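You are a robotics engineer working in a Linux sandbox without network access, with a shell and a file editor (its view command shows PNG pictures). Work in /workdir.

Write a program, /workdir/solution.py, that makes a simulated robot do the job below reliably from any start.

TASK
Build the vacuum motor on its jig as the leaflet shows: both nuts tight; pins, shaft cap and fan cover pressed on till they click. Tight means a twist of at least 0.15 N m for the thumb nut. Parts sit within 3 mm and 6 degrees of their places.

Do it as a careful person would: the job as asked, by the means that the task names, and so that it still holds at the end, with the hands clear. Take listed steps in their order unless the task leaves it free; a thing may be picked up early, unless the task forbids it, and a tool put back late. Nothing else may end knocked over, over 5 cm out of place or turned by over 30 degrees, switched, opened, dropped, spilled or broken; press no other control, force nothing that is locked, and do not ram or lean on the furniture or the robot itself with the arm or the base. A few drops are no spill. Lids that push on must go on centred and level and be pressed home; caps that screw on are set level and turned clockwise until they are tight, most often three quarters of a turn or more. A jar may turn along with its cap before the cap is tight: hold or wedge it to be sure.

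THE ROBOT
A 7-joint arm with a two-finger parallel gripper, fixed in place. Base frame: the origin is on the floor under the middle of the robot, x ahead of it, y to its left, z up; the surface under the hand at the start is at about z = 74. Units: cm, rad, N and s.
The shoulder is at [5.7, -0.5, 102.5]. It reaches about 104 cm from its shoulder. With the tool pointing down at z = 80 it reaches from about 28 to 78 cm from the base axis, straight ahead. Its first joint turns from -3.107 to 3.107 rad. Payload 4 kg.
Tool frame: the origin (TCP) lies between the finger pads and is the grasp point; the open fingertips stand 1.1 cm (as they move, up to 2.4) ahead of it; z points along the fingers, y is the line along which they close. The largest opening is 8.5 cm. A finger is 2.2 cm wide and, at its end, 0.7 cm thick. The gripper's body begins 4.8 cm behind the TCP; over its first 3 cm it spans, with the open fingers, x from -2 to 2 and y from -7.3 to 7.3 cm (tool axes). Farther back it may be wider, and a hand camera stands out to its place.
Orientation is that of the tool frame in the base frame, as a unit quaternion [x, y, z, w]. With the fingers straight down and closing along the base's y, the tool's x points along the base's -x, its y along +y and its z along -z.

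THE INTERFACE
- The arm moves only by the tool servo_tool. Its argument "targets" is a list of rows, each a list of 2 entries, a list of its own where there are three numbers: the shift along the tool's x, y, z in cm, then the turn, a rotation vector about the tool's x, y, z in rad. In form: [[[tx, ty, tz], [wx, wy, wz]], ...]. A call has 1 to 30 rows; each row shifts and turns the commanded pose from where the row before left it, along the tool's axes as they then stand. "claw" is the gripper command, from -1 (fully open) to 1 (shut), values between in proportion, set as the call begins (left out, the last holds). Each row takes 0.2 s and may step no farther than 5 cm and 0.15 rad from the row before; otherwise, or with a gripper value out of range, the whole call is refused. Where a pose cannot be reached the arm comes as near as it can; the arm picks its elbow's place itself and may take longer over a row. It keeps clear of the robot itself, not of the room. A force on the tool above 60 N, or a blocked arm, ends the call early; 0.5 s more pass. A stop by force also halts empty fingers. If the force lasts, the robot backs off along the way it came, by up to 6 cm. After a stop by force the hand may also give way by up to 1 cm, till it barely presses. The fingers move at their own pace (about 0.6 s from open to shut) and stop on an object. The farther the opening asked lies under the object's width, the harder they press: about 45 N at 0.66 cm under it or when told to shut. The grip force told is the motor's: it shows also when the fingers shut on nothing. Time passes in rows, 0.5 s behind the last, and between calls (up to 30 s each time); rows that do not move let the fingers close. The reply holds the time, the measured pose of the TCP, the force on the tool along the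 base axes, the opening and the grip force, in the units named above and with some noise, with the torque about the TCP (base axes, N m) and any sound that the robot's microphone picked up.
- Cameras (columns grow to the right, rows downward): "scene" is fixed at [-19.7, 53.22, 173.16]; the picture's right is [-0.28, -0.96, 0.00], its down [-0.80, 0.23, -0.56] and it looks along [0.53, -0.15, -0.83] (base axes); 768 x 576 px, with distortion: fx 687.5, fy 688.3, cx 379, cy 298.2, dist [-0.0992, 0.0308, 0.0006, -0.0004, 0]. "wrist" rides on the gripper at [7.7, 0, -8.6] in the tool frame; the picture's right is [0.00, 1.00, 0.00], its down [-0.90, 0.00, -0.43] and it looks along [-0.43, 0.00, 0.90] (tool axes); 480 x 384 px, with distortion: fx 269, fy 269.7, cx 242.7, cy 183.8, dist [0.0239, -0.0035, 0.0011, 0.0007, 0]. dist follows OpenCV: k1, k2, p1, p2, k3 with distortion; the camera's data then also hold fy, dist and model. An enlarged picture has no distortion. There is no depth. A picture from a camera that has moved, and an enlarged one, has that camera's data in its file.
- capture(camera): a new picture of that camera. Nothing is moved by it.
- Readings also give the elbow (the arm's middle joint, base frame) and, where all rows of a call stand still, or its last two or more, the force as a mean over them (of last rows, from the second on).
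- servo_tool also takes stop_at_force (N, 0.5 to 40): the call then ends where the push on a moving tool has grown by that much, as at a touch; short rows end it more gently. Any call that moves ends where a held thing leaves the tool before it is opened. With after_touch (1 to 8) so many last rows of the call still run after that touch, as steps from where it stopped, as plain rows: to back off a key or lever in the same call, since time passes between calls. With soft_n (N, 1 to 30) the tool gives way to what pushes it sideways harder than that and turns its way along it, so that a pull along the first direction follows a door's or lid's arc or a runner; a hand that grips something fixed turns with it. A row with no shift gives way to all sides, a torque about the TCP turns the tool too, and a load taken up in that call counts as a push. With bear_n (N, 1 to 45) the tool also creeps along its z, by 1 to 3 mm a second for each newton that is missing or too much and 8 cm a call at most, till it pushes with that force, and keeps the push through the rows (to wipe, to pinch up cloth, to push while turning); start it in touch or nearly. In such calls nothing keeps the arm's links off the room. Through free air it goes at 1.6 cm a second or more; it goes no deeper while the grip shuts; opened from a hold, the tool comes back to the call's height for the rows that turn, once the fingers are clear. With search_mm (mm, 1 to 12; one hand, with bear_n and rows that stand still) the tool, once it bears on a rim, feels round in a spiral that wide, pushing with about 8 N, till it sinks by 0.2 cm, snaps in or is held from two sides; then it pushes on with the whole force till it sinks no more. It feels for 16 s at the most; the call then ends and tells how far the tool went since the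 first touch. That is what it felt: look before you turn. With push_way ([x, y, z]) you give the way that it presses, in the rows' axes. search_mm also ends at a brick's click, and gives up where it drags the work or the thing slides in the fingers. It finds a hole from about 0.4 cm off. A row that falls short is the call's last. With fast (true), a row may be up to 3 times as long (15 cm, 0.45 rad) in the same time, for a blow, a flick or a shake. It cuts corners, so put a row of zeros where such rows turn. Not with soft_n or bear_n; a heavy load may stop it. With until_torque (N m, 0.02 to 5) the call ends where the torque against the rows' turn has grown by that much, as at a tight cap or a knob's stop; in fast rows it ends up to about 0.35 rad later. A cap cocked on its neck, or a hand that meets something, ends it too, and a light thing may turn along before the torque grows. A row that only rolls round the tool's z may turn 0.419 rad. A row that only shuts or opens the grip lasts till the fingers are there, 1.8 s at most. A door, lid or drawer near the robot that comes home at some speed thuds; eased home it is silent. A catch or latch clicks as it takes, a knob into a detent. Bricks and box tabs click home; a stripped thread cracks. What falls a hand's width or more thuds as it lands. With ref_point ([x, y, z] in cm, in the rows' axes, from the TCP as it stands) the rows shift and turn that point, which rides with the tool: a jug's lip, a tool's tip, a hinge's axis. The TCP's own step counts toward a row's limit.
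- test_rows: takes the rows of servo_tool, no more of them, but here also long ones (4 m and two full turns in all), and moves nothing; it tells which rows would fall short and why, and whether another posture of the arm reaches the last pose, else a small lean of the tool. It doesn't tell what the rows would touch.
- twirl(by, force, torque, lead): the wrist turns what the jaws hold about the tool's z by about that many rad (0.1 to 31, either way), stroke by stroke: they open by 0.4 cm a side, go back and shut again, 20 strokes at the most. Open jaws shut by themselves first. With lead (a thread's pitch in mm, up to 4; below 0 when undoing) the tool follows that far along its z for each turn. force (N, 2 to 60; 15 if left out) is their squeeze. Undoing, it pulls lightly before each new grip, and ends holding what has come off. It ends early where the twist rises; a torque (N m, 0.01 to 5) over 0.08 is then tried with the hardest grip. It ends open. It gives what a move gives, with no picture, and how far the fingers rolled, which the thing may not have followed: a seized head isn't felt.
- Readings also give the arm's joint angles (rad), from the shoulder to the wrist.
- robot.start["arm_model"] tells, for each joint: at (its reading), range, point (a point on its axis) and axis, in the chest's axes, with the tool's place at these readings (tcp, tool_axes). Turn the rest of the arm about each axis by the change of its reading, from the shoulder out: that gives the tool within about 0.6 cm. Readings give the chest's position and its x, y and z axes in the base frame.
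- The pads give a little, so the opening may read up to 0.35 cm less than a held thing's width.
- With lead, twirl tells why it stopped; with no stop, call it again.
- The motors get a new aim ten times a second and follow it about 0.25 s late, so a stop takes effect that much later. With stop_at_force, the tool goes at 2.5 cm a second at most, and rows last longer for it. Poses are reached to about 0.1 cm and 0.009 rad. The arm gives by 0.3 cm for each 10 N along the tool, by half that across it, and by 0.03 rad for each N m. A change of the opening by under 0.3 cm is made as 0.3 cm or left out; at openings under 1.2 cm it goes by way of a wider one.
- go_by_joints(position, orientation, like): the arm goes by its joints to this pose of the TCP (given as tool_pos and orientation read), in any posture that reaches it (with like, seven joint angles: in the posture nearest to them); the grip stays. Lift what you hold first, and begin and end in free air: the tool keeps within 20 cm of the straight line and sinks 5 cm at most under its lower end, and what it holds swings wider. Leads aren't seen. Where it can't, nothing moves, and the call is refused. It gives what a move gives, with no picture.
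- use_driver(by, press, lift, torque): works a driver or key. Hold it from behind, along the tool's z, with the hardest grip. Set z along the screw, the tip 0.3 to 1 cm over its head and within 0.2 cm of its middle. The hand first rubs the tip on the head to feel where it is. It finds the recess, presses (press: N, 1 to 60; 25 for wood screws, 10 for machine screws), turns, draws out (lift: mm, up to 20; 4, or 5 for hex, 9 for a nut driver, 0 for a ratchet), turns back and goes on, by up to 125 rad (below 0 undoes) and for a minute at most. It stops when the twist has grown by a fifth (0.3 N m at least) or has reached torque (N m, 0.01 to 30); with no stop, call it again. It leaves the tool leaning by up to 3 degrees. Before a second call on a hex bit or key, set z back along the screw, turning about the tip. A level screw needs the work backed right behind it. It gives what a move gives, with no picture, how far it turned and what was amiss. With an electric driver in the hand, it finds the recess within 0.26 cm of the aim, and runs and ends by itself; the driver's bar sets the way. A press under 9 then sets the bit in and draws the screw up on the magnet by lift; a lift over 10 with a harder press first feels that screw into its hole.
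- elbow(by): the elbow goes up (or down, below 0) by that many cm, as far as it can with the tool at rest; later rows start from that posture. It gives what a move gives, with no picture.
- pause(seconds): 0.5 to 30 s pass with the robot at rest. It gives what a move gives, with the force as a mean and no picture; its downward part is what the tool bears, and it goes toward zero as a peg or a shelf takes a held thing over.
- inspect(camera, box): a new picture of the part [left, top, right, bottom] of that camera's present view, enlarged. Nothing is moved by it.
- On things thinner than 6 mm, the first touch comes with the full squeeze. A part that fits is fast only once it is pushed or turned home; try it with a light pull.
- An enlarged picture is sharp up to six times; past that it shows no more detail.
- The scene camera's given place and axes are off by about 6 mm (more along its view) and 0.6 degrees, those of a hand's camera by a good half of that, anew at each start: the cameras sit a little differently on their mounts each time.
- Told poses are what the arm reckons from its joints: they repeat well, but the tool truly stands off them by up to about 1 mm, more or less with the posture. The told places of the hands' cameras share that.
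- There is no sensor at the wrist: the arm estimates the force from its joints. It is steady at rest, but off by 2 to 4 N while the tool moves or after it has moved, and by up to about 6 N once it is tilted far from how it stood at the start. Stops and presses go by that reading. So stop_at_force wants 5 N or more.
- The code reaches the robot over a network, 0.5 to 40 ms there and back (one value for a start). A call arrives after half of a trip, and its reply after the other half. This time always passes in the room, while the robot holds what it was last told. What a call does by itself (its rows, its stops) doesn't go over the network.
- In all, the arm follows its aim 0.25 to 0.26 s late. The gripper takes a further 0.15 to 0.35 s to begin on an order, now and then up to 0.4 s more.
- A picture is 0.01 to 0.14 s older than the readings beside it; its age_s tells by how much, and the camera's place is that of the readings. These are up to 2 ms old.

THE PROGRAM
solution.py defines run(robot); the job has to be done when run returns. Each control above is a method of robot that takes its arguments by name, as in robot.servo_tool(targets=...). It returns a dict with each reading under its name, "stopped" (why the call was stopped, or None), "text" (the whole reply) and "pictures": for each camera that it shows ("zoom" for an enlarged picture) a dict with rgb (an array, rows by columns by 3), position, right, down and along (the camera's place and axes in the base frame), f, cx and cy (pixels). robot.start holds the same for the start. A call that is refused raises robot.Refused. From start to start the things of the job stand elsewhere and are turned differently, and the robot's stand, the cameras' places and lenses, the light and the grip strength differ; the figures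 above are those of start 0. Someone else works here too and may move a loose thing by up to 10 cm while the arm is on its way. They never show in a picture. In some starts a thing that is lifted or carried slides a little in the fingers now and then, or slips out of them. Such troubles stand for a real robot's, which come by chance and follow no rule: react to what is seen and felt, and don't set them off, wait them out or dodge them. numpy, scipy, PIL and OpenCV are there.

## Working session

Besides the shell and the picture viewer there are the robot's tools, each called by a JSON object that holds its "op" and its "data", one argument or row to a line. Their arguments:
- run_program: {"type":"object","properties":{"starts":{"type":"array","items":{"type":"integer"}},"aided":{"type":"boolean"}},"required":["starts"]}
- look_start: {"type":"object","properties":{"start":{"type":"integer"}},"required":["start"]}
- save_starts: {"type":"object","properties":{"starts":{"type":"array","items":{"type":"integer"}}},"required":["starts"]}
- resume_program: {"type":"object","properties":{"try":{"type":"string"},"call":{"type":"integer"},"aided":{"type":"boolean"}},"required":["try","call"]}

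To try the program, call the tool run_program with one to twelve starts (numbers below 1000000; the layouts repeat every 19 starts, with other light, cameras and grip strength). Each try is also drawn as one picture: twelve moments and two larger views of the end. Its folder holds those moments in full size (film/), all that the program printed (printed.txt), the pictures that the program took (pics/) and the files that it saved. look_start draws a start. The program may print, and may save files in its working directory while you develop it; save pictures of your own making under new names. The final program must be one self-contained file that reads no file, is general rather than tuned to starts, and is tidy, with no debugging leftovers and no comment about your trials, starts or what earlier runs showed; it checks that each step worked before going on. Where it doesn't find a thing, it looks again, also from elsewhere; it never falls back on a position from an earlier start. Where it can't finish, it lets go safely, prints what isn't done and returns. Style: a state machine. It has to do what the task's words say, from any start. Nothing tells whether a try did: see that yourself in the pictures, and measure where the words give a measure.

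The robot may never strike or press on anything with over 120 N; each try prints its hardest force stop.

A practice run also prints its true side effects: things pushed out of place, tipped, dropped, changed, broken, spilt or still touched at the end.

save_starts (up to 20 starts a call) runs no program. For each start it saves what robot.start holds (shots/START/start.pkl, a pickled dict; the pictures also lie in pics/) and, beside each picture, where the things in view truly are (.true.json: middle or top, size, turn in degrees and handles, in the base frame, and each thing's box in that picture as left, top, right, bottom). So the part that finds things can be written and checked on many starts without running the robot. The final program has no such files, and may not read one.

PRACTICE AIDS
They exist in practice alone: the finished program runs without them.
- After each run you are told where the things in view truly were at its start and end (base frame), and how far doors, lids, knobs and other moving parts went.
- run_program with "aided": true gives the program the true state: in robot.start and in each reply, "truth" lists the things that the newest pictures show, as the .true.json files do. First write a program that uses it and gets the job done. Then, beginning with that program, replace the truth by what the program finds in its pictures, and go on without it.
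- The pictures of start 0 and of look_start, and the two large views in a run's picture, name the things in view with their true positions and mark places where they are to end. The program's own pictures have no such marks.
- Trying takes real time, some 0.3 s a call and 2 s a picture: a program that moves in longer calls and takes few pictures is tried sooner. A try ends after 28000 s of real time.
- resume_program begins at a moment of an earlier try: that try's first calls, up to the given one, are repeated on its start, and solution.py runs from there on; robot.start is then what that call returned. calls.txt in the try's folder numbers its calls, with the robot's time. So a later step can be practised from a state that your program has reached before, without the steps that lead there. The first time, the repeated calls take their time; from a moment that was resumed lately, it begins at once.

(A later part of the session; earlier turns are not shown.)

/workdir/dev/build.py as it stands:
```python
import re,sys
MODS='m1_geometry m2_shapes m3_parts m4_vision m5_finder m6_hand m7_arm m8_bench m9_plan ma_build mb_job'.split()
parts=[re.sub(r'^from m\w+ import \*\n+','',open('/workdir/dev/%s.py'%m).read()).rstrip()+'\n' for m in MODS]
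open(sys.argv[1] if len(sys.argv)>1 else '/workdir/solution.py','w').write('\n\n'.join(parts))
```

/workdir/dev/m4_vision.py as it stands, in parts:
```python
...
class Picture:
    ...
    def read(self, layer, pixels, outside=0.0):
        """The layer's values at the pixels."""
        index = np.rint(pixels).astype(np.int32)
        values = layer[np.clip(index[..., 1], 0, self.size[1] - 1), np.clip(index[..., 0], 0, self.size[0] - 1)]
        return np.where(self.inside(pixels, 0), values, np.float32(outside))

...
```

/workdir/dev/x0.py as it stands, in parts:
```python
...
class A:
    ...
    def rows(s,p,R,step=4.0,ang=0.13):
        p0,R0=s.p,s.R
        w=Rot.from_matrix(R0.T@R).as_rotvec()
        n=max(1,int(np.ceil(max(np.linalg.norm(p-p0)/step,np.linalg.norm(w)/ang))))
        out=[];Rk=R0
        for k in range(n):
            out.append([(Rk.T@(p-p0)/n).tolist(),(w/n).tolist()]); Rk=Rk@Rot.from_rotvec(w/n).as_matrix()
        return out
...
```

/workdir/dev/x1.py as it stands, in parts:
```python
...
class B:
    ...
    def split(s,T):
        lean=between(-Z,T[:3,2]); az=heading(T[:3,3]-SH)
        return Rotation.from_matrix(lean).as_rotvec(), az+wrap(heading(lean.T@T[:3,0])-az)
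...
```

```bash
cd /workdir; grep -n -B1 -A2 twirl runs/051_start126/calls.txt | cut -d- -f2- | cut -d: -f2- | tr '\n' '|'; echo; ls runs/*/log.txt | wc -l; grep -h " twirl " runs/04*/log.txt runs/05*/log.txt runs/03[89]*/log.txt | sed -E 's/.* o [0-9.]+ q (\[[^]]*\])? ?//' | sed -E 's/-?[0-9]+\.?[0-9]*/N/g' | sort | uniq -c | sort -rn | head; echo; grep -h -A1 " twirl " runs/050_start114/log.txt | cut -c1-420 | head -24
```

```text
556 1074.0 s servo_tool|557 1135.2 s twirl|558 1136.1 s servo_tool|559 1206.2 s twirl|560 1207.1 s servo_tool|561 1255.9 s twirl|562 1256.8 s servo_tool|563 1272.0 s twirl|564 1273.1 s servo_tool|565 1278.4 s servo_tool|-|587 1314.3 s servo_tool|588 1326.0 s twirl|589 1327.2 s servo_tool|590 1332.1 s servo_tool|-|616 1376.0 s servo_tool|617 1438.3 s twirl|618 1439.2 s servo_tool|619 1509.3 s twirl|620 1510.2 s servo_tool|621 1550.2 s twirl|622 1551.1 s servo_tool|623 1562.3 s twirl|624 1563.5 s servo_tool|625 1564.7 s servo_tool|
75
     92 the twist at the wrist rose to the torque asked for {'fingers rolled': N, 'strokes': N}
     92  {'fingers rolled': N, 'strokes': N}
      3 the force on the tool passed its limit at N N (the readings are from after the stop); the commanded pose is now the measured one {'fingers rolled': N, 'strokes': N}
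      2 the grip shut on nothing {'fingers rolled': N, 'strokes': N}
      1 the jaws are shut, and hold nothing {'fingers rolled': N, 'strokes': N}

#638 twirl 0 {'by': 31.0, 'lead': 0.8, 'torque': 0.25} t 1241.2 [43.89, 32.52, 89.2] F [-1.7, -0.5, -0.2] o 3.23 q   {'fingers rolled': 16.232, 'strokes': 6}
   TEXT wrist_force: [-1.7, -0.5, -0.2] / mean force: [-1.4, -0.31, -0.32] / wrist_torque: [0.13, -0.29, 0.17] / grip_force: 0.0 / fingers rolled: 16.232 / strokes: 6
--
#640 twirl 0 {'by': 31.0, 'lead': 0.8, 'torque': 0.25} t 1313.0 [43.87, 32.56, 89.11] F [-1.4, 1.3, -0.6] o 3.23 q   {'fingers rolled': 15.708, 'strokes': 6}
   TEXT wrist_force: [-1.4, 1.3, -0.6] / mean force: [-1.34, 1.33, -0.51] / wrist_torque: [-0.15, -0.25, 0.15] / grip_force: 0.0 / fingers rolled: 15.708 / strokes: 6
--
#642 twirl 0 {'by': 31.0, 'lead': 0.8, 'torque': 0.25} t 1353.9 [43.85, 32.57, 89.4] F [-0.2, 0.0, -1.7] o 3.23 q [1.1, 0.7, 0.7, 1.6, -0.5, 1.1, -2.3] the twist at the wrist rose to the torque asked for {'fingers rolled': 5.62, 'strokes': 4}
   TEXT wrist_force: [-0.2, 0.0, -1.7] / mean force: [-0.22, -0.03, -1.78] / wrist_torque: [-0.01, -0.07, 0.12] / grip_force: 0.0 / fingers rolled: 5.62 / strokes: 4 / stopped: the twist at the wrist rose to the torque asked for
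--
#644 twirl 0 {'by': 31.0, 'lead': 0.8, 'torque': 0.25} t 1366.3 [43.85, 32.62, 89.43] F [0.3, 1.0, -0.1] o 3.23 q [1.1, 0.7, 0.7, 1.6, -0.5, 1.1, -2.4] the twist at the wrist rose to the torque asked for {'fingers rolled': 0.017, 'strokes': 2}
   TEXT wrist_force: [0.3, 1.0, -0.1] / mean force: [0.26, 0.96, -0.24] / wrist_torque: [-0.23, 0.0, 0.09] / grip_force: 0.1 / fingers rolled: 0.017 / strokes: 2 / stopped: the twist at the wrist rose to the torque asked for
--
#779 twirl 0 {'by': 31.0, 'lead': 0.8, 'torque': 0.25} t 1652.5 [48.79, 37.48, 89.15] F [0.4, -0.1, -0.6] o 3.23 q   {'fingers rolled': 15.882, 'strokes': 6}
   TEXT wrist_force: [0.4, -0.1, -0.6] / mean force: [0.32, -0.02, -0.55] / wrist_torque: [-0.07, 0.0, 0.08] / grip_force: 0.1 / fingers rolled: 15.882 / strokes: 6
--
#781 twirl 0 {'by': 31.0, 'lead': 0.8, 'torque': 0.25} t 1723.8 [48.8, 37.51, 89.22] F [0.2, -1.3, -2.5] o 3.23 q   {'fingers rolled': 15.708, 'strokes': 6}
   TEXT wrist_force: [0.2, -1.3, -2.5] / mean force: [0.08, -1.02, -2.54] / wrist_torque: [0.14, -0.12, 0.07] / grip_force: 0.1 / fingers rolled: 15.708 / strokes: 6
--
#783 twirl 0 {'by': 31.0, 'lead': 0.8, 'torque': 0.25} t 1763.6 [48.84, 37.54, 89.37] F [-0.2, 0.4, -0.2] o 3.23 q [0.9, 0.8, 0.4, 1.3, -0.3, 1.2, -2.0] the twist at the wrist rose to the torque asked for {'fingers rolled': 5.62, 'strokes': 4}
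   TEXT wrist_force: [-0.2, 0.4, -0.2] / mean force: [-0.17, 0.33, -0.31] / wrist_torque: [-0.11, -0.02, 0.08] / grip_force: 0.1 / fingers rolled: 5.62 / strokes: 4 / stopped: the twist at the wrist rose to the torque asked for
--
#785 twirl 0 {'by': 31.0, 'lead': 0.8, 'torque': 0.25} t 1775.8 [48.81, 37.46, 89.48] F [0.2, -0.1, -1.2] o 3.23 q [0.9, 0.8, 0.4, 1.3, -0.3, 1.2, -2.1] the twist at the wrist rose to the torque asked for {'fingers rolled': 0.035, 'strokes': 2}
   TEXT wrist_force: [0.2, -0.1, -1.2] / mean force: [-0.03, 0.06, -1.22] / wrist_torque: [-0.02, -0.02, 0.07] / grip_force: 0.0 / fingers rolled: 0.035 / strokes: 2 / stopped: the twist at the wrist rose to the torque asked for
```

```bash
cd /workdir; for k in "shaft cap" "first thumb nut" "second thumb nut" "first lock pin" "second lock pin" "fan cover" "inlet seal" "lower bearing" "upper bearing"; do echo "== $k"; grep -h "^CHECK $k" runs/04[0-9]*/log.txt runs/050*/log.txt runs/039*/log.txt 2>/dev/null | grep accept | awk '{printf "%s ", $(NF-5)}'; echo; done; echo; grep -h "^SAY" runs/039*/log.txt runs/04*/log.txt runs/050*/log.txt | grep -v -E "done$|built|INJECT" | cut -d' ' -f2- | cat - <(cat runs/041*/printed.txt runs/047*/printed.txt runs/049*/printed.txt runs/05[12]*/printed.txt | grep -v -E "done$|built") | grep -E "home|askew|go in" | sort | uniq -c | sort -rn
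```

```text
== shaft cap
0.01 0.02 -0.05 0.03 -0.04 0.05 0.02 -0.02 -0.02 0.03 0.04 -0.01 0.02 0.05 -0.08 0.02 0.02 -0.00 
== first thumb nut
-0.03 -0.01 -0.06 0.02 -0.05 -0.00 0.01 0.01 0.02 -0.03 0.01 0.02 -0.04 -0.03 0.01 -0.09 -0.03 -0.03 -0.02 
== second thumb nut
-0.01 0.01 -0.10 0.02 -0.08 -0.15 0.01 -0.02 -0.01 -0.04 0.03 0.01 -0.03 -0.01 0.01 -0.12 -0.04 -0.03 -0.02 
== first lock pin
0.02 -0.02 -0.04 0.08 -0.04 0.02 0.13 0.01 -0.02 -0.01 0.00 0.04 -0.03 0.03 0.03 -0.04 0.04 -0.00 0.01 0.09 -0.01 -0.00 
== second lock pin
-0.01 0.06 -0.08 0.04 0.08 0.02 0.06 -0.04 0.10 -0.04 0.03 0.10 0.08 -0.00 -0.01 0.04 -0.04 -0.07 -0.02 0.04 0.09 
== fan cover
0.08 0.18 0.02 0.05 -0.00 0.08 0.02 0.02 0.01 0.02 0.06 0.03 0.02 0.06 -0.03 0.05 0.02 
== inlet seal
-0.02 -0.05 -0.14 -0.04 -0.05 -0.01 -0.01 -0.05 -0.07 -0.03 -0.02 -0.05 -0.05 -0.01 -0.19 -0.01 -0.00 
== lower bearing
0.07 0.01 -0.12 0.16 -0.01 0.09 0.09 0.09 0.06 0.00 0.01 0.09 0.12 0.01 0.16 0.09 -0.02 0.09 -0.00 0.08 -0.02 -1.01 0.01 0.02 0.06 
== upper bearing
-0.11 -0.08 -0.15 -0.09 -0.07 -0.10 -0.01 -0.07 -0.07 -0.06 -0.02 0.08 -0.11 -0.05 -0.05 -0.03 -0.07 -0.02 -0.04 -0.07 

      7 first thumb nut: the thumb nut isn't home
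      6 end frame: the end frame doesn't go in
      3 shaft cap: the shaft cap doesn't go in
      2 rotor: the rotor isn't home
      2 fan cover: the fan cover sits askew
      1 upper bearing: the bearing sits askew
      1 shaft cap: the shaft cap isn't home
      1 second thumb nut: the thumb nut isn't home
      1 end frame: the end frame sits askew
```

```bash
cd /workdir; grep -l "nut isn't home" runs/*/log.txt runs/*/printed.txt; for f in $(grep -l "nut isn't home" runs/*/log.txt); do echo "== $f"; grep -E " twirl |^CHECK (first|second) thumb|^SAY.*nut|^INSERTED" $f | grep -B7 -A8 "nut isn't home" | cut -c1-330 | sed "s/{'by': 31.0, 'lead': 0.8, 'torque': 0.25}//" | head -34; done; grep -c "force on the tool passed" runs/04*/log.txt runs/050*/log.txt | grep -v ":0"
```

```text
runs/037_start29/log.txt
runs/038_start34/log.txt
runs/039_start42/log.txt
runs/039_start55/log.txt
runs/039_start59/log.txt
runs/046_start100/log.txt
runs/046_start105/log.txt
runs/041_start95/printed.txt
runs/051_start126/printed.txt
runs/052_start127/printed.txt
== runs/037_start29/log.txt
#614 twirl 0  t 1229.6 [64.08, 17.02, 90.12] F [0.5, 0.6, 0.8] o 0.0 q [0.2, 0.8, -0.1, 1.1, 0.1, 1.3, -0.2] the grip shut on nothing {'fingers rolled': 13.125, 'strokes': 7}
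#615 twirl 0  t 1231.6 [64.08, 17.02, 90.12] F [0.2, 0.4, 0.5] o 0.0 q [0.2, 0.8, -0.1, 1.1, 0.1, 1.3, -0.2] the jaws are shut, and hold nothing {'fingers rolled': 0.0, 'strokes': 0}
#616 twirl 0  t 1233.7 [64.08, 17.02, 90.12] F [0.1, 0.4, 0.5] o 0.0 q [0.2, 0.8, -0.1, 1.1, 0.1, 1.3, -0.2] the jaws are shut, and hold nothing {'fingers rolled': 0.0, 'strokes': 0}
#617 twirl 0  t 1235.7 [64.08, 17.02, 90.12] F [0.2, 0.4, 0.5] o 0.0 q [0.2, 0.8, -0.1, 1.1, 0.1, 1.3, -0.2] the jaws are shut, and hold nothing {'fingers rolled': 0.0, 'strokes': 0}
#618 twirl 0  t 1237.7 [64.08, 17.02, 90.12] F [0.2, 0.3, 0.4] o 0.0 q [0.2, 0.8, -0.1, 1.1, 0.1, 1.3, -0.2] the jaws are shut, and hold nothing {'fingers rolled': 0.0, 'strokes': 0}
#619 twirl 0  t 1239.8 [64.08, 17.02, 90.12] F [0.2, 0.5, 0.4] o 0.0 q [0.2, 0.8, -0.1, 1.1, 0.1, 1.3, -0.2] the jaws are shut, and hold nothing {'fingers rolled': 0.0, 'strokes': 0}
#620 twirl 0  t 1241.8 [64.08, 17.02, 90.12] F [0.1, 0.5, 0.3] o 0.0 q [0.2, 0.8, -0.1, 1.1, 0.1, 1.3, -0.2] the jaws are shut, and hold nothing {'fingers rolled': 0.0, 'strokes': 0}
SAY first thumb nut: the thumb nut isn't home
INSERTED h 0.29 aside 0.09 tilt 0.006
#640 twirl 0  t 1343.3 [64.05, 17.01, 89.4] F [0.1, 0.1, -0.2] o 3.23 q   {'fingers rolled': 15.708, 'strokes': 6}
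#641 twirl 0  t 1394.0 [64.04, 17.04, 89.35] F [-0.2, 0.0, -0.3] o 3.23 q [0.4, 0.8, 0.2, 1.1, -0.2, 1.2, -1.2] the twist at the wrist rose to the torque asked for {'fingers rolled': 8.308, 'strokes': 5}
#642 twirl 0  t 1405.5 [64.05, 17.05, 89.36] F [0.1, 0.5, 0.2] o 3.23 q [0.4, 0.8, 0.3, 1.1, -0.2, 1.2, -1.3] the twist at the wrist rose to the torque asked for {'fingers rolled': 0.035, 'strokes': 2}
CHECK first thumb nut h -0.04 aside 0.06 tilt 0.010 accept
SAY first thumb nut: done
INSERTED h 0.31 aside 0.14 tilt 0.009
#668 twirl 0  t 1469.2 [70.2, 16.63, 90.34] F [0.6, 0.0, 1.7] o 0.0 q [0.3, 0.8, 0.2, 1.2, -0.1, 0.9, -0.9] the grip shut on nothing {'fingers rolled': 1.047, 'strokes': 2}
#669 twirl 0  t 1471.3 [70.2, 16.71, 90.34] F [0.7, -0.1, 1.2] o 0.0 q [0.3, 0.8, 0.2, 1.2, -0.1, 0.9, -0.9] the jaws are shut, and hold nothing {'fingers rolled': 0.0, 'strokes': 0}
#670 twirl 0  t 1473.3 [70.2, 16.69, 90.34] F [0.6, -0.2, 1.2] o 0.0 q [0.3, 0.8, 0.2, 1.2, -0.1, 0.9, -0.9] the jaws are shut, and hold nothing {'fingers rolled': 0.0, 'strokes': 0}
#671 twirl 0  t 1475.3 [70.2, 16.69, 90.34] F [0.6, -0.2, 1.1] o 0.0 q [0.3, 0.8, 0.2, 1.2, -0.1, 0.9, -0.9] the jaws are shut, and hold nothing {'fingers rolled': 0.0, 'strokes': 0}
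#672 twirl 0  t 1477.4 [70.2, 16.69, 90.34] F [0.6, -0.2, 1.1] o 0.0 q [0.3, 0.8, 0.2, 1.2, -0.1, 0.9, -0.9] the jaws are shut, and hold nothing {'fingers rolled': 0.0, 'strokes': 0}
#673 twirl 0  t 1479.4 [70.2, 16.69, 90.34] F [0.6, -0.2, 1.1] o 0.0 q [0.3, 0.8, 0.2, 1.2, -0.1, 0.9, -0.9] the jaws are shut, and hold nothing {'fingers rolled': 0.0, 'strokes': 0}
#674 twirl 0  t 1481.4 [70.2, 16.69, 90.34] F [0.7, -0.4, 1.1] o 0.0 q [0.3, 0.8, 0.2, 1.2, -0.1, 0.9, -0.9] the jaws are shut, and hold nothing {'fingers rolled': 0.0, 'strokes': 0}
SAY second thumb nut: the thumb nut isn't home
INSERTED h 0.41 aside 0.10 tilt 0.004
#694 twirl 0  t 1577.1 [71.09, 17.06, 89.44] F [0.3, 0.1, 1.3] o 3.23 q   {'fingers rolled': 15.533, 'strokes': 6}
#695 twirl 0  t 1647.5 [71.03, 17.06, 89.34] F [-0.4, 0.0, 1.0] o 3.23 q   {'fingers rolled': 15.708, 'strokes': 6}
#696 twirl 0  t 1685.5 [71.0, 17.08, 89.21] F [-0.8, 0.9, 0.3] o 3.23 q [0.3, 1.0, 0.1, 0.7, -0.1, 1.5, -0.8] the twist at the wrist rose to the torque asked for {'fingers rolled': 4.712, 'strokes': 4}
#697 twirl 0  t 1696.8 [71.04, 16.97, 89.19] F [-0.1, 0.7, 0.9] o 3.23 q [0.3, 1.0, 0.1, 0.7, -0.1, 1.5, -0.9] the twist at the wrist rose to the torque asked for {'fingers rolled': 0.017, 'strokes': 2}
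CHECK second thumb nut h -0.07 aside 0.10 tilt 0.026 accept
SAY second thumb nut: done
INSERTED h -0.05 aside 0.07 tilt 0.001
== runs/038_start34/log.txt
INSERTED h 0.69 aside 0.09 tilt 0.002
INSERTED h 0.00 aside 0.04 tilt 0.003
INSERTED h 0.68 aside 0.10 tilt 0.003
INSERTED h 0.39 aside 0.03 tilt 0.006
#583 twirl 0  t 1162.4 [55.88, 30.35, 89.61] F [3.1, -0.5, -0.3] o 3.23 q   {'fingers rolled': 15.708, 'strokes': 6}
#584 twirl 0  t 1233.6 [55.95, 30.38, 89.62] F [0.4, 0.5, 0.7] o 3.21 q   {'fingers rolled': 15.708, 'strokes': 6}
#585 twirl 0  t 1259.8 [55.89, 30.29, 89.88] F [0.3, -0.4, 2.2] o 0.0 q [0.4, 0.8, -0.2, 1.2, 0.1, 1.2, 0.0] the grip shut on nothing {'fingers rolled': 0.716, 'strokes': 1}
SAY first thumb nut: the thumb nut isn't home
INSERTED h 0.03 aside 0.08 tilt 0.006
#610 twirl 0  t 1333.0 [55.93, 30.35, 89.44] F [-0.1, -2.7, 2.0] o 3.23 q [0.7, 0.8, 0.3, 1.2, -0.2, 1.2, -1.4] the twist at the wrist rose to the torque asked for {'fingers rolled': 5.603, 'strokes': 4}
#611 twirl 0  t 1344.5 [55.94, 30.33, 89.44] F [0.9, -3.2, -1.6] o 3.23 q [0.7, 0.8, 0.3, 1.2, -0.2, 1.2, -1.4] the twist at the wrist rose to the torque asked for {'fingers rolled': 0.017, 'strokes': 2}
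CHECK first thumb nut h -0.01 aside 0.07 tilt 0.015 accept
SAY first thumb nut: done
INSERTED h 0.35 aside 0.08 tilt 0.004
#642 twirl 0  t 1461.0 [50.9, 25.47, 89.47] F [-1.2, -1.5, 0.7] o 3.23 q   {'fingers rolled': 16.057, 'strokes': 6}
#643 twirl 0  t 1531.4 [50.83, 25.5, 89.39] F [0.2, -1.3, 0.0] o 3.23 q   {'fingers rolled': 15.708, 'strokes': 6}
== runs/039_start42/log.txt
SAY INJECTED drop of thumb nut at [59.37, 26.86, 95.6]
SAY first thumb nut: the thumb nut left the fingers
INSERTED h -0.01 aside 0.07 tilt 0.008
INSERTED h 0.07 aside 0.07 tilt 0.005
INSERTED h 0.35 aside 0.03 tilt 0.005
#615 twirl 0  t 1199.4 [59.34, 26.83, 89.11] F [2.0, -0.3, 0.4] o 3.24 q   {'fingers rolled': 15.882, 'strokes': 6}
#619 twirl 0  t 1213.0 [55.26, 29.34, 88.05] F [0.1, 0.7, 3.3] o 0.0 q [1.0, 1.2, 1.4, 1.1, -1.1, 1.7, 0.1] the force on the tool passed its limit at 118 N (the readings are from after the stop); the commanded pose is now the measured one {'fingers rolled': 0.0, 'strokes': 0}
SAY first thumb nut: the thumb nut isn't home
INSERTED h 0.19 aside 0.05 tilt 0.002
#647 twirl 0  t 1319.3 [59.35, 26.85, 89.14] F [0.0, 0.1, 0.9] o 3.24 q   {'fingers rolled': 15.708, 'strokes': 6}
#649 twirl 0  t 1354.6 [59.35, 26.92, 89.31] F [0.9, -1.5, 1.5] o 3.24 q [0.6, 0.8, 0.3, 1.1, -0.2, 1.2, -1.5] the twist at the wrist rose to the torque asked for {'fingers rolled': 5.62, 'strokes': 4}
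#652 twirl 0  t 1370.8 [59.43, 26.82, 89.46] F [1.2, -0.9, 0.3] o 3.24 q [0.4, 0.8, -0.1, 1.1, 0.1, 1.2, -0.1] the twist at the wrist rose to the torque asked for {'fingers rolled': 0.035, 'strokes': 2}
CHECK first thumb nut h -0.03 aside 0.03 tilt 0.013 accept
SAY first thumb nut: done
INSERTED h 0.41 aside 0.03 tilt 0.003
#683 twirl 0  t 1484.9 [54.4, 21.94, 89.2] F [1.1, -1.4, 0.9] o 3.24 q   {'fingers rolled': 16.057, 'strokes': 6}
== runs/039_start55/log.txt
INSERTED h 0.78 aside 0.09 tilt 0.003
INSERTED h 0.51 aside 0.08 tilt 0.013
INSERTED h -0.02 aside 0.05 tilt 0.003
INSERTED h 0.67 aside 0.06 tilt 0.002
INSERTED h 0.35 aside 0.02 tilt 0.001
#550 twirl 0  t 1099.9 [48.74, 37.47, 89.2] F [-1.3, -1.7, 1.1] o 3.26 q   {'fingers rolled': 15.882, 'strokes': 6}
#554 twirl 0  t 1113.5 [46.43, 38.54, 88.81] F [-2.3, 0.5, -0.8] o 0.22 q [1.3, 1.1, 1.5, 1.3, -1.1, 1.6, 0.1] the force on the tool passed its limit at 75 N (the readings are from after the stop); the commanded pose is now the measured one {'fingers rolled': 0.0, 'strokes': 0}
SAY first thumb nut: the thumb nut isn't home
INSERTED h 0.20 aside 0.22 tilt 0.010
#584 twirl 0  t 1233.8 [48.77, 37.51, 89.13] F [-1.0, 0.0, 1.5] o 3.26 q   {'fingers rolled': 15.882, 'strokes': 6}
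#588 twirl 0  t 1286.8 [48.72, 37.46, 89.16] F [-2.1, 0.2, 0.3] o 3.26 q [0.8, 0.7, 0.2, 1.3, -0.1, 1.1, 0.1] the twist at the wrist rose to the torque asked for {'fingers rolled': 6.615, 'strokes': 5}
#590 twirl 0  t 1299.3 [48.94, 37.57, 89.37] F [-1.8, -0.7, 0.4] o 3.26 q [0.8, 0.7, 0.2, 1.3, -0.1, 1.1, 0.0] the twist at the wrist rose to the torque asked for {'fingers rolled': 0.035, 'strokes': 2}
CHECK first thumb nut h -0.03 aside 0.05 tilt 0.010 accept
SAY first thumb nut: done
INSERTED h 0.42 aside 0.11 tilt 0.001
#620 twirl 0  t 1413.7 [43.92, 32.57, 89.06] F [-1.4, -1.2, 1.0] o 3.26 q   {'fingers rolled': 16.232, 'strokes': 6}
== runs/039_start59/log.txt
INSERTED h -0.07 aside 0.05 tilt 0.005
INSERTED h 3.40 aside 0.22 tilt 0.014
INSERTED h 0.40 aside 0.06 tilt 0.002
#540 twirl 0  t 1094.8 [59.44, 26.85, 89.08] F [-0.5, -0.2, -0.2] o 3.29 q   {'fingers rolled': 15.708, 'strokes': 6}
#543 twirl 0  t 1162.7 [59.41, 26.95, 89.26] F [-0.6, 0.3, 0.0] o 3.36 q   {'fingers rolled': 15.708, 'strokes': 6}
#547 twirl 0  t 1176.1 [55.39, 29.49, 88.04] F [-0.5, 1.7, 2.7] o 2.88 q [1.0, 1.2, 1.4, 1.1, -1.1, 1.7, 0.1] the force on the tool passed its limit at 86 N (the readings are from after the stop); the commanded pose is now the measured one {'fingers rolled': 0.0, 'strokes': 0}
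#549 twirl 0  t 1181.0 [57.23, 28.03, 88.61] F [0.2, 0.6, 1.1] o 0.0 q [1.0, 1.1, 1.4, 1.2, -1.1, 1.6, 0.4] the jaws are shut, and hold nothing {'fingers rolled': 0.0, 'strokes': 0}
SAY first thumb nut: the thumb nut isn't home
INSERTED h 0.04 aside 0.04 tilt 0.010
#577 twirl 0  t 1256.6 [59.43, 26.85, 89.4] F [0.0, 0.6, 0.4] o 3.24 q [0.6, 0.8, 0.3, 1.1, -0.3, 1.2, -1.4] the twist at the wrist rose to the torque asked for {'fingers rolled': 5.62, 'strokes': 4}
#579 twirl 0  t 1271.5 [59.42, 26.83, 89.42] F [-0.2, -0.7, 0.4] o 3.24 q [0.5, 0.8, -0.0, 1.1, 0.0, 1.2, -0.2] the twist at the wrist rose to the torque asked for {'fingers rolled': 0.035, 'strokes': 2}
CHECK first thumb nut h -0.02 aside 0.02 tilt 0.019 accept
SAY first thumb nut: done
INSERTED h 0.37 aside 0.02 tilt 0.002
#608 twirl 0  t 1386.6 [54.41, 21.86, 89.27] F [-1.2, 0.3, 0.0] o 3.24 q   {'fingers rolled': 16.057, 'strokes': 6}
#612 twirl 0  t 1459.8 [54.51, 21.99, 89.16] F [-1.1, -0.1, 0.0] o 3.24 q   {'fingers rolled': 15.359, 'strokes': 6}
== runs/046_start100/log.txt
INSERTED h -0.02 aside 0.03 tilt 0.002
INSERTED h 0.75 aside 0.07 tilt 0.002
SAY first thumb nut: the thumb nut left the fingers
INSERTED h 0.36 aside 0.08 tilt 0.001
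#649 twirl 0  t 1278.4 [55.93, 31.93, 89.34] F [-1.7, -2.9, 1.8] o 3.26 q   {'fingers rolled': 15.708, 'strokes': 6}
#651 twirl 0  t 1350.3 [55.99, 31.95, 89.26] F [0.7, -1.5, 1.1] o 3.26 q   {'fingers rolled': 15.708, 'strokes': 6}
#653 twirl 0  t 1394.5 [56.32, 31.77, 89.77] F [-2.8, -2.2, 1.3] o 0.0 q [0.5, 0.8, -0.1, 1.1, 0.1, 1.2, -0.1] the grip shut on nothing {'fingers rolled': 6.283, 'strokes': 3}
SAY first thumb nut: the thumb nut isn't home
INSERTED h -0.00 aside 0.07 tilt 0.004
#678 twirl 0  t 1453.1 [55.94, 31.87, 89.43] F [-1.6, -2.9, 1.7] o 3.33 q [0.5, 0.8, -0.1, 1.1, 0.1, 1.2, -0.1] the twist at the wrist rose to the torque asked for {'fingers rolled': 0.838, 'strokes': 2}
#680 twirl 0  t 1465.2 [55.93, 31.91, 89.34] F [-2.6, -2.3, 0.7] o 3.26 q [0.5, 0.8, -0.1, 1.1, 0.1, 1.2, -0.1] the twist at the wrist rose to the torque asked for {'fingers rolled': 0.035, 'strokes': 2}
CHECK first thumb nut h 0.01 aside 0.05 tilt 0.004 accept
SAY first thumb nut: done
INSERTED h 0.34 aside 0.03 tilt 0.004
#709 twirl 0  t 1576.0 [49.01, 31.91, 89.35] F [-0.3, -0.7, 0.9] o 3.29 q   {'fingers rolled': 15.882, 'strokes': 6}
#711 twirl 0  t 1647.9 [49.0, 31.89, 89.19] F [-3.3, -3.8, 1.7] o 3.37 q   {'fingers rolled': 15.708, 'strokes': 6}
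== runs/046_start105/log.txt
INSERTED h 0.61 aside 0.03 tilt 0.002
INSERTED h 0.85 aside 0.08 tilt 0.006
INSERTED h 0.65 aside 0.14 tilt 0.008
INSERTED h 0.04 aside 0.08 tilt 0.001
INSERTED h 0.01 aside 0.03 tilt 0.004
INSERTED h 0.63 aside 0.08 tilt 0.004
SAY first thumb nut: the thumb nut left the fingers
SAY first thumb nut: the thumb nut isn't home
INSERTED h 0.48 aside 0.07 tilt 0.002
#598 twirl 0  t 1247.3 [63.97, 16.97, 89.08] F [0.3, -0.8, 0.7] o 3.23 q   {'fingers rolled': 15.708, 'strokes': 6}
#600 twirl 0  t 1318.6 [63.99, 16.94, 89.33] F [0.8, -0.3, 0.6] o 3.23 q   {'fingers rolled': 15.708, 'strokes': 6}
#602 twirl 0  t 1367.9 [63.94, 16.99, 89.36] F [0.1, 0.1, -0.7] o 3.23 q [0.3, 0.8, 0.0, 1.1, -0.0, 1.2, -0.4] the twist at the wrist rose to the torque asked for {'fingers rolled': 6.51, 'strokes': 5}
#604 twirl 0  t 1380.1 [63.88, 17.05, 89.36] F [0.9, -0.5, 0.5] o 3.23 q [0.3, 0.8, 0.0, 1.1, -0.0, 1.2, -0.5] the twist at the wrist rose to the torque asked for {'fingers rolled': 0.035, 'strokes': 2}
CHECK first thumb nut h 0.01 aside 0.04 tilt 0.018 accept
SAY first thumb nut: done
INSERTED h 0.30 aside 0.09 tilt 0.002
```

```bash
cd /workdir; grep -h -o "'heard': [^,}]*" runs/0[345]*/log.txt | sort | uniq -c; grep -n "^ON_JIG\|^IN_PLACE\|^ASKEW\|^SEEN\|^ON_TABLE" solution.py; for f in $(grep -l "sits askew\|rotor isn't home" runs/039*/log.txt runs/04*/log.txt runs/050*/log.txt); do echo "== $f"; grep -E "^CHECK|^SAY|^INSERTED|^PLAN|^STATE (press|grasp|carry)" $f | grep -B5 -A8 "sits askew\|rotor isn't home" | cut -c1-150 | head -30; done; grep -l "sits askew\|rotor isn't home" runs/*/printed.txt; ls runs/050_start114 runs/050_start114/states | head -12
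```

```text
    112 'heard': 'snap'
     22 'heard': 'thud'
1709:ON_TABLE = np.array([0.4, 0.4, 0.04, 0.0, 0.0, 0.16])
1710:ON_JIG = np.array([0.07, 0.07, 0.04, 0.0, 0.0, 0.01])
1711:IN_PLACE = np.array([0.15, 0.15, 0.3, 0.04, 0.04, 0.03])
1712:ASKEW = np.array([1.0, 1.0, 0.8, 0.15, 0.15, 0.15])
== runs/039_start37/log.txt
STATE carry #544 [upper bearing] bearing 
SAY INJECTED drop of bearing at [54.28, 21.41, 94.7]
SAY upper bearing: the bearing left the fingers
CHECK upper bearing h -0.46 aside 0.24 tilt 0.073 press
STATE press #553 [upper bearing] bearing 
SAY upper bearing: the bearing sits askew
SAY upper bearing: there is no way to move the bearing
== runs/040_start50/log.txt
STATE grasp #766 [fan cover] fan cover 
STATE carry #774 [fan cover] fan cover 
INSERTED h 0.30 aside 0.04 tilt 0.004
CHECK fan cover h 0.35 aside 0.15 tilt 0.011 press
STATE press #786 [fan cover] fan cover 
SAY fan cover: the fan cover sits askew
PLAN fan cover -> fan cover cost 0.24 w 4.34 tilts 1 0 [53.8 28.2 88.6] [53.4 28.  85.5] cpu 0.2
STATE grasp #816 [fan cover] fan cover 
STATE carry #824 [fan cover] fan cover 
INSERTED h 0.39 aside 0.08 tilt 0.002
CHECK fan cover h 0.18 aside 0.08 tilt 0.019 press
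STATE press #836 [fan cover] fan cover 
CHECK fan cover h 0.02 aside 0.07 tilt 0.022 accept
SAY fan cover: done
runs/041_start98/printed.txt
runs/047_start104/printed.txt
runs/047_start107/printed.txt
runs/050_start114:
calls.txt
film.png
fits
log.txt
printed.txt
solution.py
states

runs/050_start114/states:
0054_choose.pkl
0056_grasp.pkl
```

```bash
cd /workdir/dev; cat > _t.py <<'E'
import re,glob,numpy as np,collections
W=collections.defaultdict(list); PR=collections.defaultdict(list)
for f in sorted(glob.glob('/workdir/runs/04[06]*/log.txt')+glob.glob('/workdir/runs/050*/log.txt')):
    L=open(f).read().split('\n'); st=None; last=None; rows=[]
    for l in L:
        m=re.match(r'STATE (\w+) #\d+ \[(.*?)\] (.*?) ',l+' ')
        if m:
            if st and st[0]=='grasp' and len(rows)>2 and m.group(1)=='carry': W[st[1]].append(rows[-1][1]-rows[0][1])
            if st and st[0]=='press' and rows:
                k=int(np.argmin([r[0] for r in rows])); PR[st[1]].append((rows[k][0],max(r[1] for r in rows),any(r[2] for r in rows)))
            st=(m.group(1),m.group(2)); rows=[]
        m=re.match(r'#\d+ \w+ .* t [\d.]+ \[(.*?)\] F \[(.*?)\]',l)
        if m: rows.append((float(m.group(1).split(',')[2]),float(m.group(2).split(',')[2]),'heard' in l))
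for k,v in W.items(): print('weight',k,np.round(np.percentile(v,[5,50,95]),1))
for k,v in PR.items(): print('press',k,' '.join('%.2f/%d%s'%(a,b,'c' if c else '') for a,b,c in v))
E
./py _t.py; awk '/^STATE press .*shaft cap/{p=1} p{print; n++} n>34{exit}' ../runs/050_start114/log.txt | cut -c1-190
```

```text
weight end frame [-2.3 -0.4  0.9]
weight lower bearing [-3.3 -0.2  1.6]
weight stator [-6.2 -5.1 -3.6]
weight rotor [-5.9 -3.3 -0.4]
weight first brush holder [-2.  -0.1  2.7]
weight second brush holder [-2.3 -0.9  1.2]
weight first lock pin [-2.1 -0.   2.3]
weight second lock pin [-2.5 -0.2  1.7]
weight fan bracket [-2.4 -0.8  0.9]
weight upper bearing [-1.2  0.6  2.4]
weight first thumb nut [-2.3 -0.8  0.9]
weight second thumb nut [-2.1 -0.4  1.8]
weight spacer [-2.4 -1.   0.9]
weight impeller [-2.4 -0.7  1.8]
weight collar [-2.2  0.3  1.8]
weight shaft cap [-1.6  0.1  1.6]
weight fan cover [-2.5 -0.9  0.9]
weight inlet seal [-2.4 -0.2  1.3]
press lower bearing 79.60/36 79.65/33 79.63/26 79.69/9 79.61/32 79.57/25 79.60/31 79.60/24 79.60/33 79.65/14 79.59/44 79.56/39 79.64/35 79.79/17 79.79/16 79.64/20 79.66/23 79.61/35 79.66/11
press first lock pin 83.05/17c 83.06/19c 83.05/23c 81.20/10c 81.06/9c 83.04/20c 83.05/13c 83.03/16c 83.03/21c 83.12/14c 83.08/24c 80.97/11c 83.05/22c 80.99/15c 83.17/8c 83.10/11c 81.07/20c 82.93/21c
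press second lock pin 83.06/14c 81.15/12c 81.15/15c 83.06/12c 83.09/15c 81.10/19c 81.12/11c 83.04/13c 83.04/14c 81.04/16c 83.13/11c 82.94/19c 83.05/20c 83.09/18c 83.06/23c 83.07/18c 82.95/16c
press upper bearing 89.11/26 89.12/26 89.15/25 89.09/37 89.10/12 89.07/27 89.09/13 89.08/12 89.10/36 89.12/24 89.16/25 89.05/35 89.14/35 89.13/12 89.12/27 89.12/27 89.00/15
press shaft cap 93.22/17c 93.24/17c 93.25/23c 93.22/20c 93.22/17c 93.20/18c 93.21/19c 93.19/19c 93.26/13c 93.23/30c 93.13/22c 93.23/20c 93.23/28c 93.24/23c 93.13/18c
press fan cover 91.92/30c 91.92/17c 91.92/54 91.95/19c 91.92/32c 91.92/22c 91.87/28c 91.94/20c 91.88/20c 91.95/30c 91.91/20c 91.85/29c 91.94/24c 91.83/20c 91.97/27c 91.83/29c
press inlet seal 92.87/26 92.93/14 92.94/26 92.86/29 92.86/18 92.87/22 92.87/17 92.87/19 92.92/23 92.94/16 92.79/19 92.91/16 92.92/20 92.89/20 92.77/24
STATE press #948 [shaft cap] shaft cap 
#949 servo 1 {'claw': 1.0} t 2061.2 [36.76, 34.88, 96.32] F [-1.2, 0.2, -2.5] o 0.0 q   
#950 servo 11  t 2064.0 [46.35, 35.02, 98.15] F [-0.2, -0.7, -0.4] o 0.0 q   
#951 servo 2 {'stop_at_force': 10} t 2066.0 [46.3, 35.05, 94.82] F [0.8, -0.7, 0.9] o 0.0 q   
#952 servo 3 {'stop_at_force': 10} t 2067.1 [46.3, 35.05, 94.08] F [0.5, 0.8, 0.6] o 0.0 q   
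#953 servo 5 {'stop_at_force': 8} t 2068.6 [46.34, 35.14, 93.39] F [0.3, -0.3, 5.3] o 0.0 q   
#954 servo 4  t 2069.9 [46.36, 35.11, 93.37] F [-0.6, -0.5, 9.8] o 0.0 q   
#955 servo 4  t 2071.2 [46.35, 35.12, 93.36] F [-0.5, -0.8, 14.8] o 0.0 q   
#956 servo 4  t 2072.6 [46.36, 35.11, 93.35] F [-1.0, -0.4, 17.5] o 0.0 q   
#957 servo 4  t 2073.9 [46.37, 35.06, 93.23] F [-1.7, -1.1, 20.6] o 0.0 q   {'heard': 'snap'}
#958 servo 4  t 2075.2 [46.29, 35.01, 93.56] F [-1.1, -0.8, -0.8] o 0.0 q   
#959 servo 1 {'claw': 0.86} t 2076.6 [46.29, 35.08, 93.56] F [-0.4, -0.5, 0.5] o 0.61 q   
#960 servo 2  t 2077.7 [46.31, 35.11, 97.44] F [-1.1, 0.7, -1.7] o 0.61 q   
STATE check #960 [shaft cap] shaft cap 
#961 servo 3  t 2079.0 [44.76, 33.59, 101.35] F [-1.0, -0.6, -0.8] o 0.61 q   
#963 servo 13  t 2082.2 [36.72, 34.83, 96.29] F [-0.9, 1.4, -2.1] o 0.61 q   
FIT f0964_381 sight work step [ 0.017  0.004 -0.046  0.     0.     0.   ] borne 0.60 [ 0.017  0.004 -0.046] yaw 0.0 tilt 0.0
FIT f0964_382 examine shaft cap step [-0.019 -0.023 -0.031  0.004  0.001  0.   ] borne 0.76 [46.283 35.026 88.844] yaw -44.8 tilt 0.3
FIT f0964_383 examine shaft cap step [-0.019 -0.021 -0.521  0.004  0.    -0.   ] borne 0.76 [46.284 35.026 88.854] yaw -44.8 tilt 0.3
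FIT f0964_384 examine shaft cap step [-0.019 -0.019 -1.011  0.004 -0.001 -0.   ] borne 0.77 [46.285 35.028 88.864] yaw -44.8 tilt 0.3
CHECK shaft cap h -0.01 aside 0.02 tilt 0.004 accept
STATE accept #964 [shaft cap] shaft cap 
SAY shaft cap: done
STATE choose #964 [fan cover] shaft cap 
STATE locate #964 [fan cover] fan cover 
#965 servo 13  t 2086.3 [75.58, 10.05, 93.25] F [-0.3, -1.0, -0.8] o 0.61 q   
FIT f0966_385 recognise fan cover step [-0.107 -0.157  0.002  0.    -0.    -0.   ] borne 0.96 [80.738 10.812 74.008] yaw -0.0 tilt 0.0
STATE plan #966 [fan cover] fan cover 
PLAN fan cover -> fan cover cost 0.42 w 4.34 tilts 15 15 [80.7 10.8 76.7] [46.3 35.1 85.4] cpu 0.2
STATE grasp #966 [fan cover] fan cover 
#967 servo 1 {'claw': -0.25} t 2088.1 [75.58, 10.12, 93.15] F [-0.9, -0.4, -1.8] o 5.35 q   
#968 servo 4  t 2089.5 [80.78, 10.75, 84.83] F [-1.3, 0.5, -0.3] o 5.35 q   
FIT f0969_386 take fan cover step [-0.032 -0.073  0.003  0.    -0.    -0.   ] borne 0.94 [80.706 10.738 74.011] yaw -0.0 tilt 0.0
#970 servo 2 {'stop_at_force': 15} t 2091.2 [80.76, 10.72, 82.39] F [-0.9, -0.9, -1.3] o 5.35 q   
#971 servo 5 {'stop_at_force': 12} t 2092.8 [80.72, 10.7, 80.9] F [-0.5, 0.2, -2.0] o 5.35 q   
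```

```bash
cd /workdir
cat > solution.py <<'E'
import numpy as np
from scipy.spatial.transform import Rotation
def brief(r):
    keep=('stopped','fingers rolled','strokes','opening','tool_pos','wrist_force','wrist_torque','joint angles','heard')
    print({k:r.get(k) for k in keep if r.get(k) is not None})
def run(robot):
    s=robot.start; brief(s); home=np.array(s['tool_pos'])
    r=robot.twirl(by=31.0,lead=0.8,torque=0.25); print(r['text'][-420:]); brief(r)
    def go(r,p,**k):
        R=Rotation.from_quat(r['orientation']).as_matrix(); d=R.T@(p-np.array(r['tool_pos']))
        return robot.servo_tool(targets=[[(d/3).tolist(),[0,0,0]]]*3+[[[0,0,0],[0,0,0]]],**k)
    r=robot.servo_tool(targets=[[[0,0,0],[0,0,0]]],claw=1-2*3.1/8.5)
    robot.capture(camera='wrist')
    for _ in range(3):
        r=go(r,home,stop_at_force=12); brief(r)
        r=robot.twirl(by=31.0,lead=0.8,torque=0.25); brief(r)
        if r['stopped'] and r['fingers rolled']<0.5: break
    r=robot.servo_tool(targets=[[[0,0,0],[0,0,0]]],claw=1-2*3.1/8.5)
    r=go(r,home+[0,0,5]); robot.capture(camera='wrist')
E
```

```text
(no output)
```

{"op": "resume_program", "data": {
  "try": "052_start127",
  "call": 641
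}}

```text
start 127: the program ran to its end; ended at 1463 s after 8 calls; force stops 0; side effects: none; picture: runs/053_start127/film.png
truly, at the start (base frame, cm): end frame middle [37.8, 27.8, 79.8], turned -114.0 degrees; wound stator middle [30.0, 39.8, 76.3], turned 170.0 degrees; wound rotor middle [82.6, 14.9, 76.0], turned -116.0 degrees; fan bracket middle [44.0, 61.2, 75.5], turned 100.0 degrees; shaft spacer middle [54.1, 4.0, 74.5], turned -18.0 degrees; fan impeller middle [48.5, 42.5, 75.0], turned -49.0 degrees; flanged collar middle [65.1, 17.0, 74.5], turned -157.0 degrees; inlet seal middle [69.2, 25.6, 74.5], turned -148.0 degrees; motor bearing middle [74.9, -2.6, 74.4], turned 33.0 degrees; brush holder middle [45.3, 16.7, 74.7], turned 74.0 degrees; motor bearing middle [92.8, 6.8, 74.4], turned -59.0 degrees; brush holder middle [64.8, 34.9, 74.7], turned 167.0 degrees; shaft cap middle [58.5, 8.9, 74.7], turned 63.0 degrees; fan cover middle [90.5, -9.6, 76.7], turned 81.0 degrees; lock pin middle [61.2, 5.6, 74.6], turned -79.0 degrees; lock pin middle [57.5, 22.9, 76.0], turned 72.0 degrees
truly, at the end (base frame, cm): end frame middle [56.9, 24.4, 81.2], turned 135.0 degrees; wound stator middle [56.9, 24.4, 82.1], turned 136.0 degrees; wound rotor middle [56.9, 24.4, 82.9], turned 96.0 degrees; fan bracket middle [57.0, 24.4, 85.1], turned 136.0 degrees; shaft spacer middle [54.1, 4.0, 74.5], turned -18.0 degrees; fan impeller middle [48.5, 42.5, 75.0], turned -49.0 degrees; flanged collar middle [64.5, -2.9, 74.5], turned -127.0 degrees; inlet seal middle [69.2, 25.6, 74.5], turned -148.0 degrees; motor bearing middle [56.9, 24.4, 86.3], turned -45.0 degrees; brush holder middle [59.9, 21.5, 78.5], turned -45.0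 degrees; shaft cap middle [58.5, 8.9, 74.7], turned 63.0 degrees; fan cover middle [90.5, -9.6, 76.7], turned 81.0 degrees; lock pin middle [60.3, 21.1, 79.4], turned -135.0 degrees; lock pin middle [53.6, 27.8, 79.4], turned -46.0 degrees; thumb nut middle [48.4, 8.1, 74.9], turned -139.0 degrees; thumb nut middle [59.4, 26.9, 86.5], turned -90.0 degrees
{'opening': 3.24, 'tool_pos': [59.56, 26.94, 89.39], 'wrist_force': [-1.9, -0.3, -1.2], 'wrist_torque': [0.15, -0.21, -0.03], 'joint angles': [0.744, 0.86, 0.611, 1.134, -0.471, 1.281, -2.812]}
-0.248, 0.969, -0.001, 0.001]
wrist_force: [-1.1, -3.5, -0.5]
mean force: [-1.92, -1.69, 2.29]
wrist_torque: [0.76, 0.03, -0.05]
opening: 0.0
grip_force: 31.3
joint angles: [0.747, 0.857, 0.613, 1.131, -0.468, 1.283, -2.813]
elbow: [29.99, 21.31, 129.8]
chest position: [-0.0, -0.01, 102.49]
chest axes: [[1.0, 0.0, 0.0], [0.0, 1.0, 0.0], [0.0, 0.0, 1.0]]
fingers rolled: 0.0
strokes: 0
stopped: the grip shut on nothing
{'stopped': 'the grip shut on nothing', 'fingers rolled': 0.0, 'strokes': 0, 'opening': 0.0, 'tool_pos': [59.61, 26.99, 89.73], 'wrist_force': [-1.1, -3.5, -0.5], 'wrist_torque': [0.76, 0.03, -0.05], 'joint angles': [0.747, 0.857, 0.613, 1.131, -0.468, 1.283, -2.813]}
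{'opening': 3.08, 'tool_pos': [59.52, 26.97, 89.39], 'wrist_force': [-0.9, 0.2, -0.5], 'wrist_torque': [0.33, 0.12, 0.07], 'joint angles': [0.747, 0.857, 0.611, 1.14, -0.468, 1.274, -2.812]}
{'stopped': 'the jaws are shut, and hold nothing', 'fingers rolled': 0.0, 'strokes': 0, 'opening': 0.0, 'tool_pos': [59.56, 26.93, 89.66], 'wrist_force': [-0.1, 0.0, -0.2], 'wrist_torque': [0.37, 0.27, 0.0], 'joint angles': [0.747, 0.855, 0.613, 1.134, -0.468, 1.281, -2.813]}
```

```bash
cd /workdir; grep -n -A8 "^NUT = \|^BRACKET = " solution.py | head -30
cat > solution.py <<'E'
import numpy as np
from scipy.spatial.transform import Rotation
def brief(t,r):
    print(t,(r['stopped'] or '')[:22],r.get('fingers rolled',''),r.get('strokes',''),'o',r['opening'],r['tool_pos'],'F',r['wrist_force'],'q7',r['joint angles'][6])
def run(robot):
    r=robot.start; home=np.array(r['tool_pos'])
    def go(r,p,**k):
        R=Rotation.from_quat(r['orientation']).as_matrix(); d=R.T@(p-np.array(r['tool_pos']))
        return robot.servo_tool(targets=[[(d/3).tolist(),[0,0,0]]]*3+[[[0,0,0],[0,0,0]]],**k)
    def seat(r,dz):
        r=robot.servo_tool(targets=[[[0,0,0],[0,0,0]]],claw=1-2*3.1/8.5)
        for _ in range(4):
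            r=go(r,home+[0,0,dz],stop_at_force=12)
            if np.linalg.norm(np.array(r['tool_pos'])-home-[0,0,dz])<0.08 or r['stopped']: break
        brief('set %.2f'%dz,r); return r
    for dz,by in ((-0.15,31),(-0.15,31),(-0.3,31),(-0.3,-5),(-0.3,31),(-0.45,-5),(-0.45,31),(-0.05,31)):
        r=seat(r,dz); r=robot.twirl(by=float(by),lead=0.8*np.sign(by),torque=0.25 if by>0 else 1.0); brief('  twirl %d'%by,r)
    r=robot.servo_tool(targets=[[[0,0,0],[0,0,0]]],claw=1-2*3.1/8.5)
    r=go(r,home+[0,0,5])
E
```

```text
(no output)
```

{"op": "resume_program", "data": {
  "try": "052_start127",
  "call": 641
}}

```text
start 127: the program ran to its end; ended at 1642 s after 32 calls; force stops 0; side effects: none; picture: runs/054_start127/film.png
truly, at the start (base frame, cm): end frame middle [37.8, 27.8, 79.8], turned -114.0 degrees; wound stator middle [30.0, 39.8, 76.3], turned 170.0 degrees; wound rotor middle [82.6, 14.9, 76.0], turned -116.0 degrees; fan bracket middle [44.0, 61.2, 75.5], turned 100.0 degrees; shaft spacer middle [54.1, 4.0, 74.5], turned -18.0 degrees; fan impeller middle [48.5, 42.5, 75.0], turned -49.0 degrees; flanged collar middle [65.1, 17.0, 74.5], turned -157.0 degrees; inlet seal middle [69.2, 25.6, 74.5], turned -148.0 degrees; motor bearing middle [74.9, -2.6, 74.4], turned 33.0 degrees; brush holder middle [45.3, 16.7, 74.7], turned 74.0 degrees; motor bearing middle [92.8, 6.8, 74.4], turned -59.0 degrees; brush holder middle [64.8, 34.9, 74.7], turned 167.0 degrees; shaft cap middle [58.5, 8.9, 74.7], turned 63.0 degrees; fan cover middle [90.5, -9.6, 76.7], turned 81.0 degrees; lock pin middle [61.2, 5.6, 74.6], turned -79.0 degrees; lock pin middle [57.5, 22.9, 76.0], turned 72.0 degrees
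truly, at the end (base frame, cm): end frame middle [56.9, 24.4, 81.2], turned 135.0 degrees; wound stator middle [56.9, 24.4, 82.1], turned 136.0 degrees; wound rotor middle [56.9, 24.4, 82.9], turned 96.0 degrees; fan bracket middle [56.9, 24.4, 85.1], turned 136.0 degrees; shaft spacer middle [54.1, 4.0, 74.5], turned -18.0 degrees; fan impeller middle [48.5, 42.5, 75.0], turned -49.0 degrees; flanged collar middle [64.5, -2.9, 74.5], turned -127.0 degrees; inlet seal middle [69.2, 25.6, 74.5], turned -148.0 degrees; motor bearing middle [56.9, 24.4, 86.3], turned -44.0 degrees; brush holder middle [59.9, 21.5, 78.5], turned -44.0 degrees; shaft cap middle [58.5, 8.9, 74.7], turned 63.0 degrees; fan cover middle [90.5, -9.6, 76.7], turned 81.0 degrees; lock pin middle [60.3, 21.1, 79.4], turned -134.0 degrees; thumb nut middle [48.4, 8.1, 74.9], turned -139.0 degrees; thumb nut middle [59.4, 26.9, 86.5], turned -125.0 degrees; leaflet middle [84.3, 40.3, 87.3], turned -49.0 degrees
set -0.15    o 3.24 [59.54, 26.95, 89.28] F [-0.3, -1.0, -1.6] q7 -2.812
  twirl 31 the twist at the wrist 0.192 2 o 3.24 [59.52, 26.86, 89.34] F [-1.2, -0.6, 0.4] q7 -0.424
set -0.15    o 3.24 [59.51, 26.97, 89.24] F [-0.8, -0.8, -1.3] q7 -0.426
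  twirl 31 the twist at the wrist 0.035 2 o 3.24 [59.55, 26.85, 89.26] F [-0.8, -1.6, -0.7] q7 -0.534
set -0.30    o 3.24 [59.63, 26.92, 89.09] F [-1.6, -1.1, -0.4] q7 -0.536
  twirl 31 the twist at the wrist 0.017 2 o 3.24 [59.6, 26.76, 89.09] F [-1.2, 0.1, 0.5] q7 -0.614
set -0.30    o 3.24 [59.57, 26.95, 89.11] F [-0.7, -0.5, 0.3] q7 -0.616
  twirl -5  -4.992 3 o 3.24 [59.37, 26.8, 89.25] F [-2.7, -1.2, -0.3] q7 1.026
set -0.30    o 3.24 [59.6, 26.91, 89.03] F [-0.5, -0.8, 1.3] q7 1.028
  twirl 31 the twist at the wrist 4.59 4 o 3.24 [59.45, 26.84, 88.96] F [-3.1, -0.8, -1.4] q7 -0.522
set -0.45    o 3.24 [59.51, 26.96, 88.94] F [-3.5, 0.0, -1.2] q7 -0.522
  twirl -5  -4.992 3 o 3.24 [59.39, 26.81, 89.12] F [-0.8, -0.6, -0.4] q7 1.121
set -0.45    o 3.24 [59.52, 26.97, 88.96] F [-0.4, -1.4, -0.9] q7 1.121
  twirl 31 the twist at the wrist 4.765 4 o 3.24 [59.42, 26.85, 88.94] F [-0.8, -0.8, 0.4] q7 -0.475
set -0.05    o 3.24 [59.54, 26.97, 89.34] F [-1.4, -1.8, 0.6] q7 -0.476
  twirl 31 the twist at the wrist 0.035 2 o 3.24 [59.55, 26.83, 89.36] F [0.0, -0.9, -0.9] q7 -0.565
```

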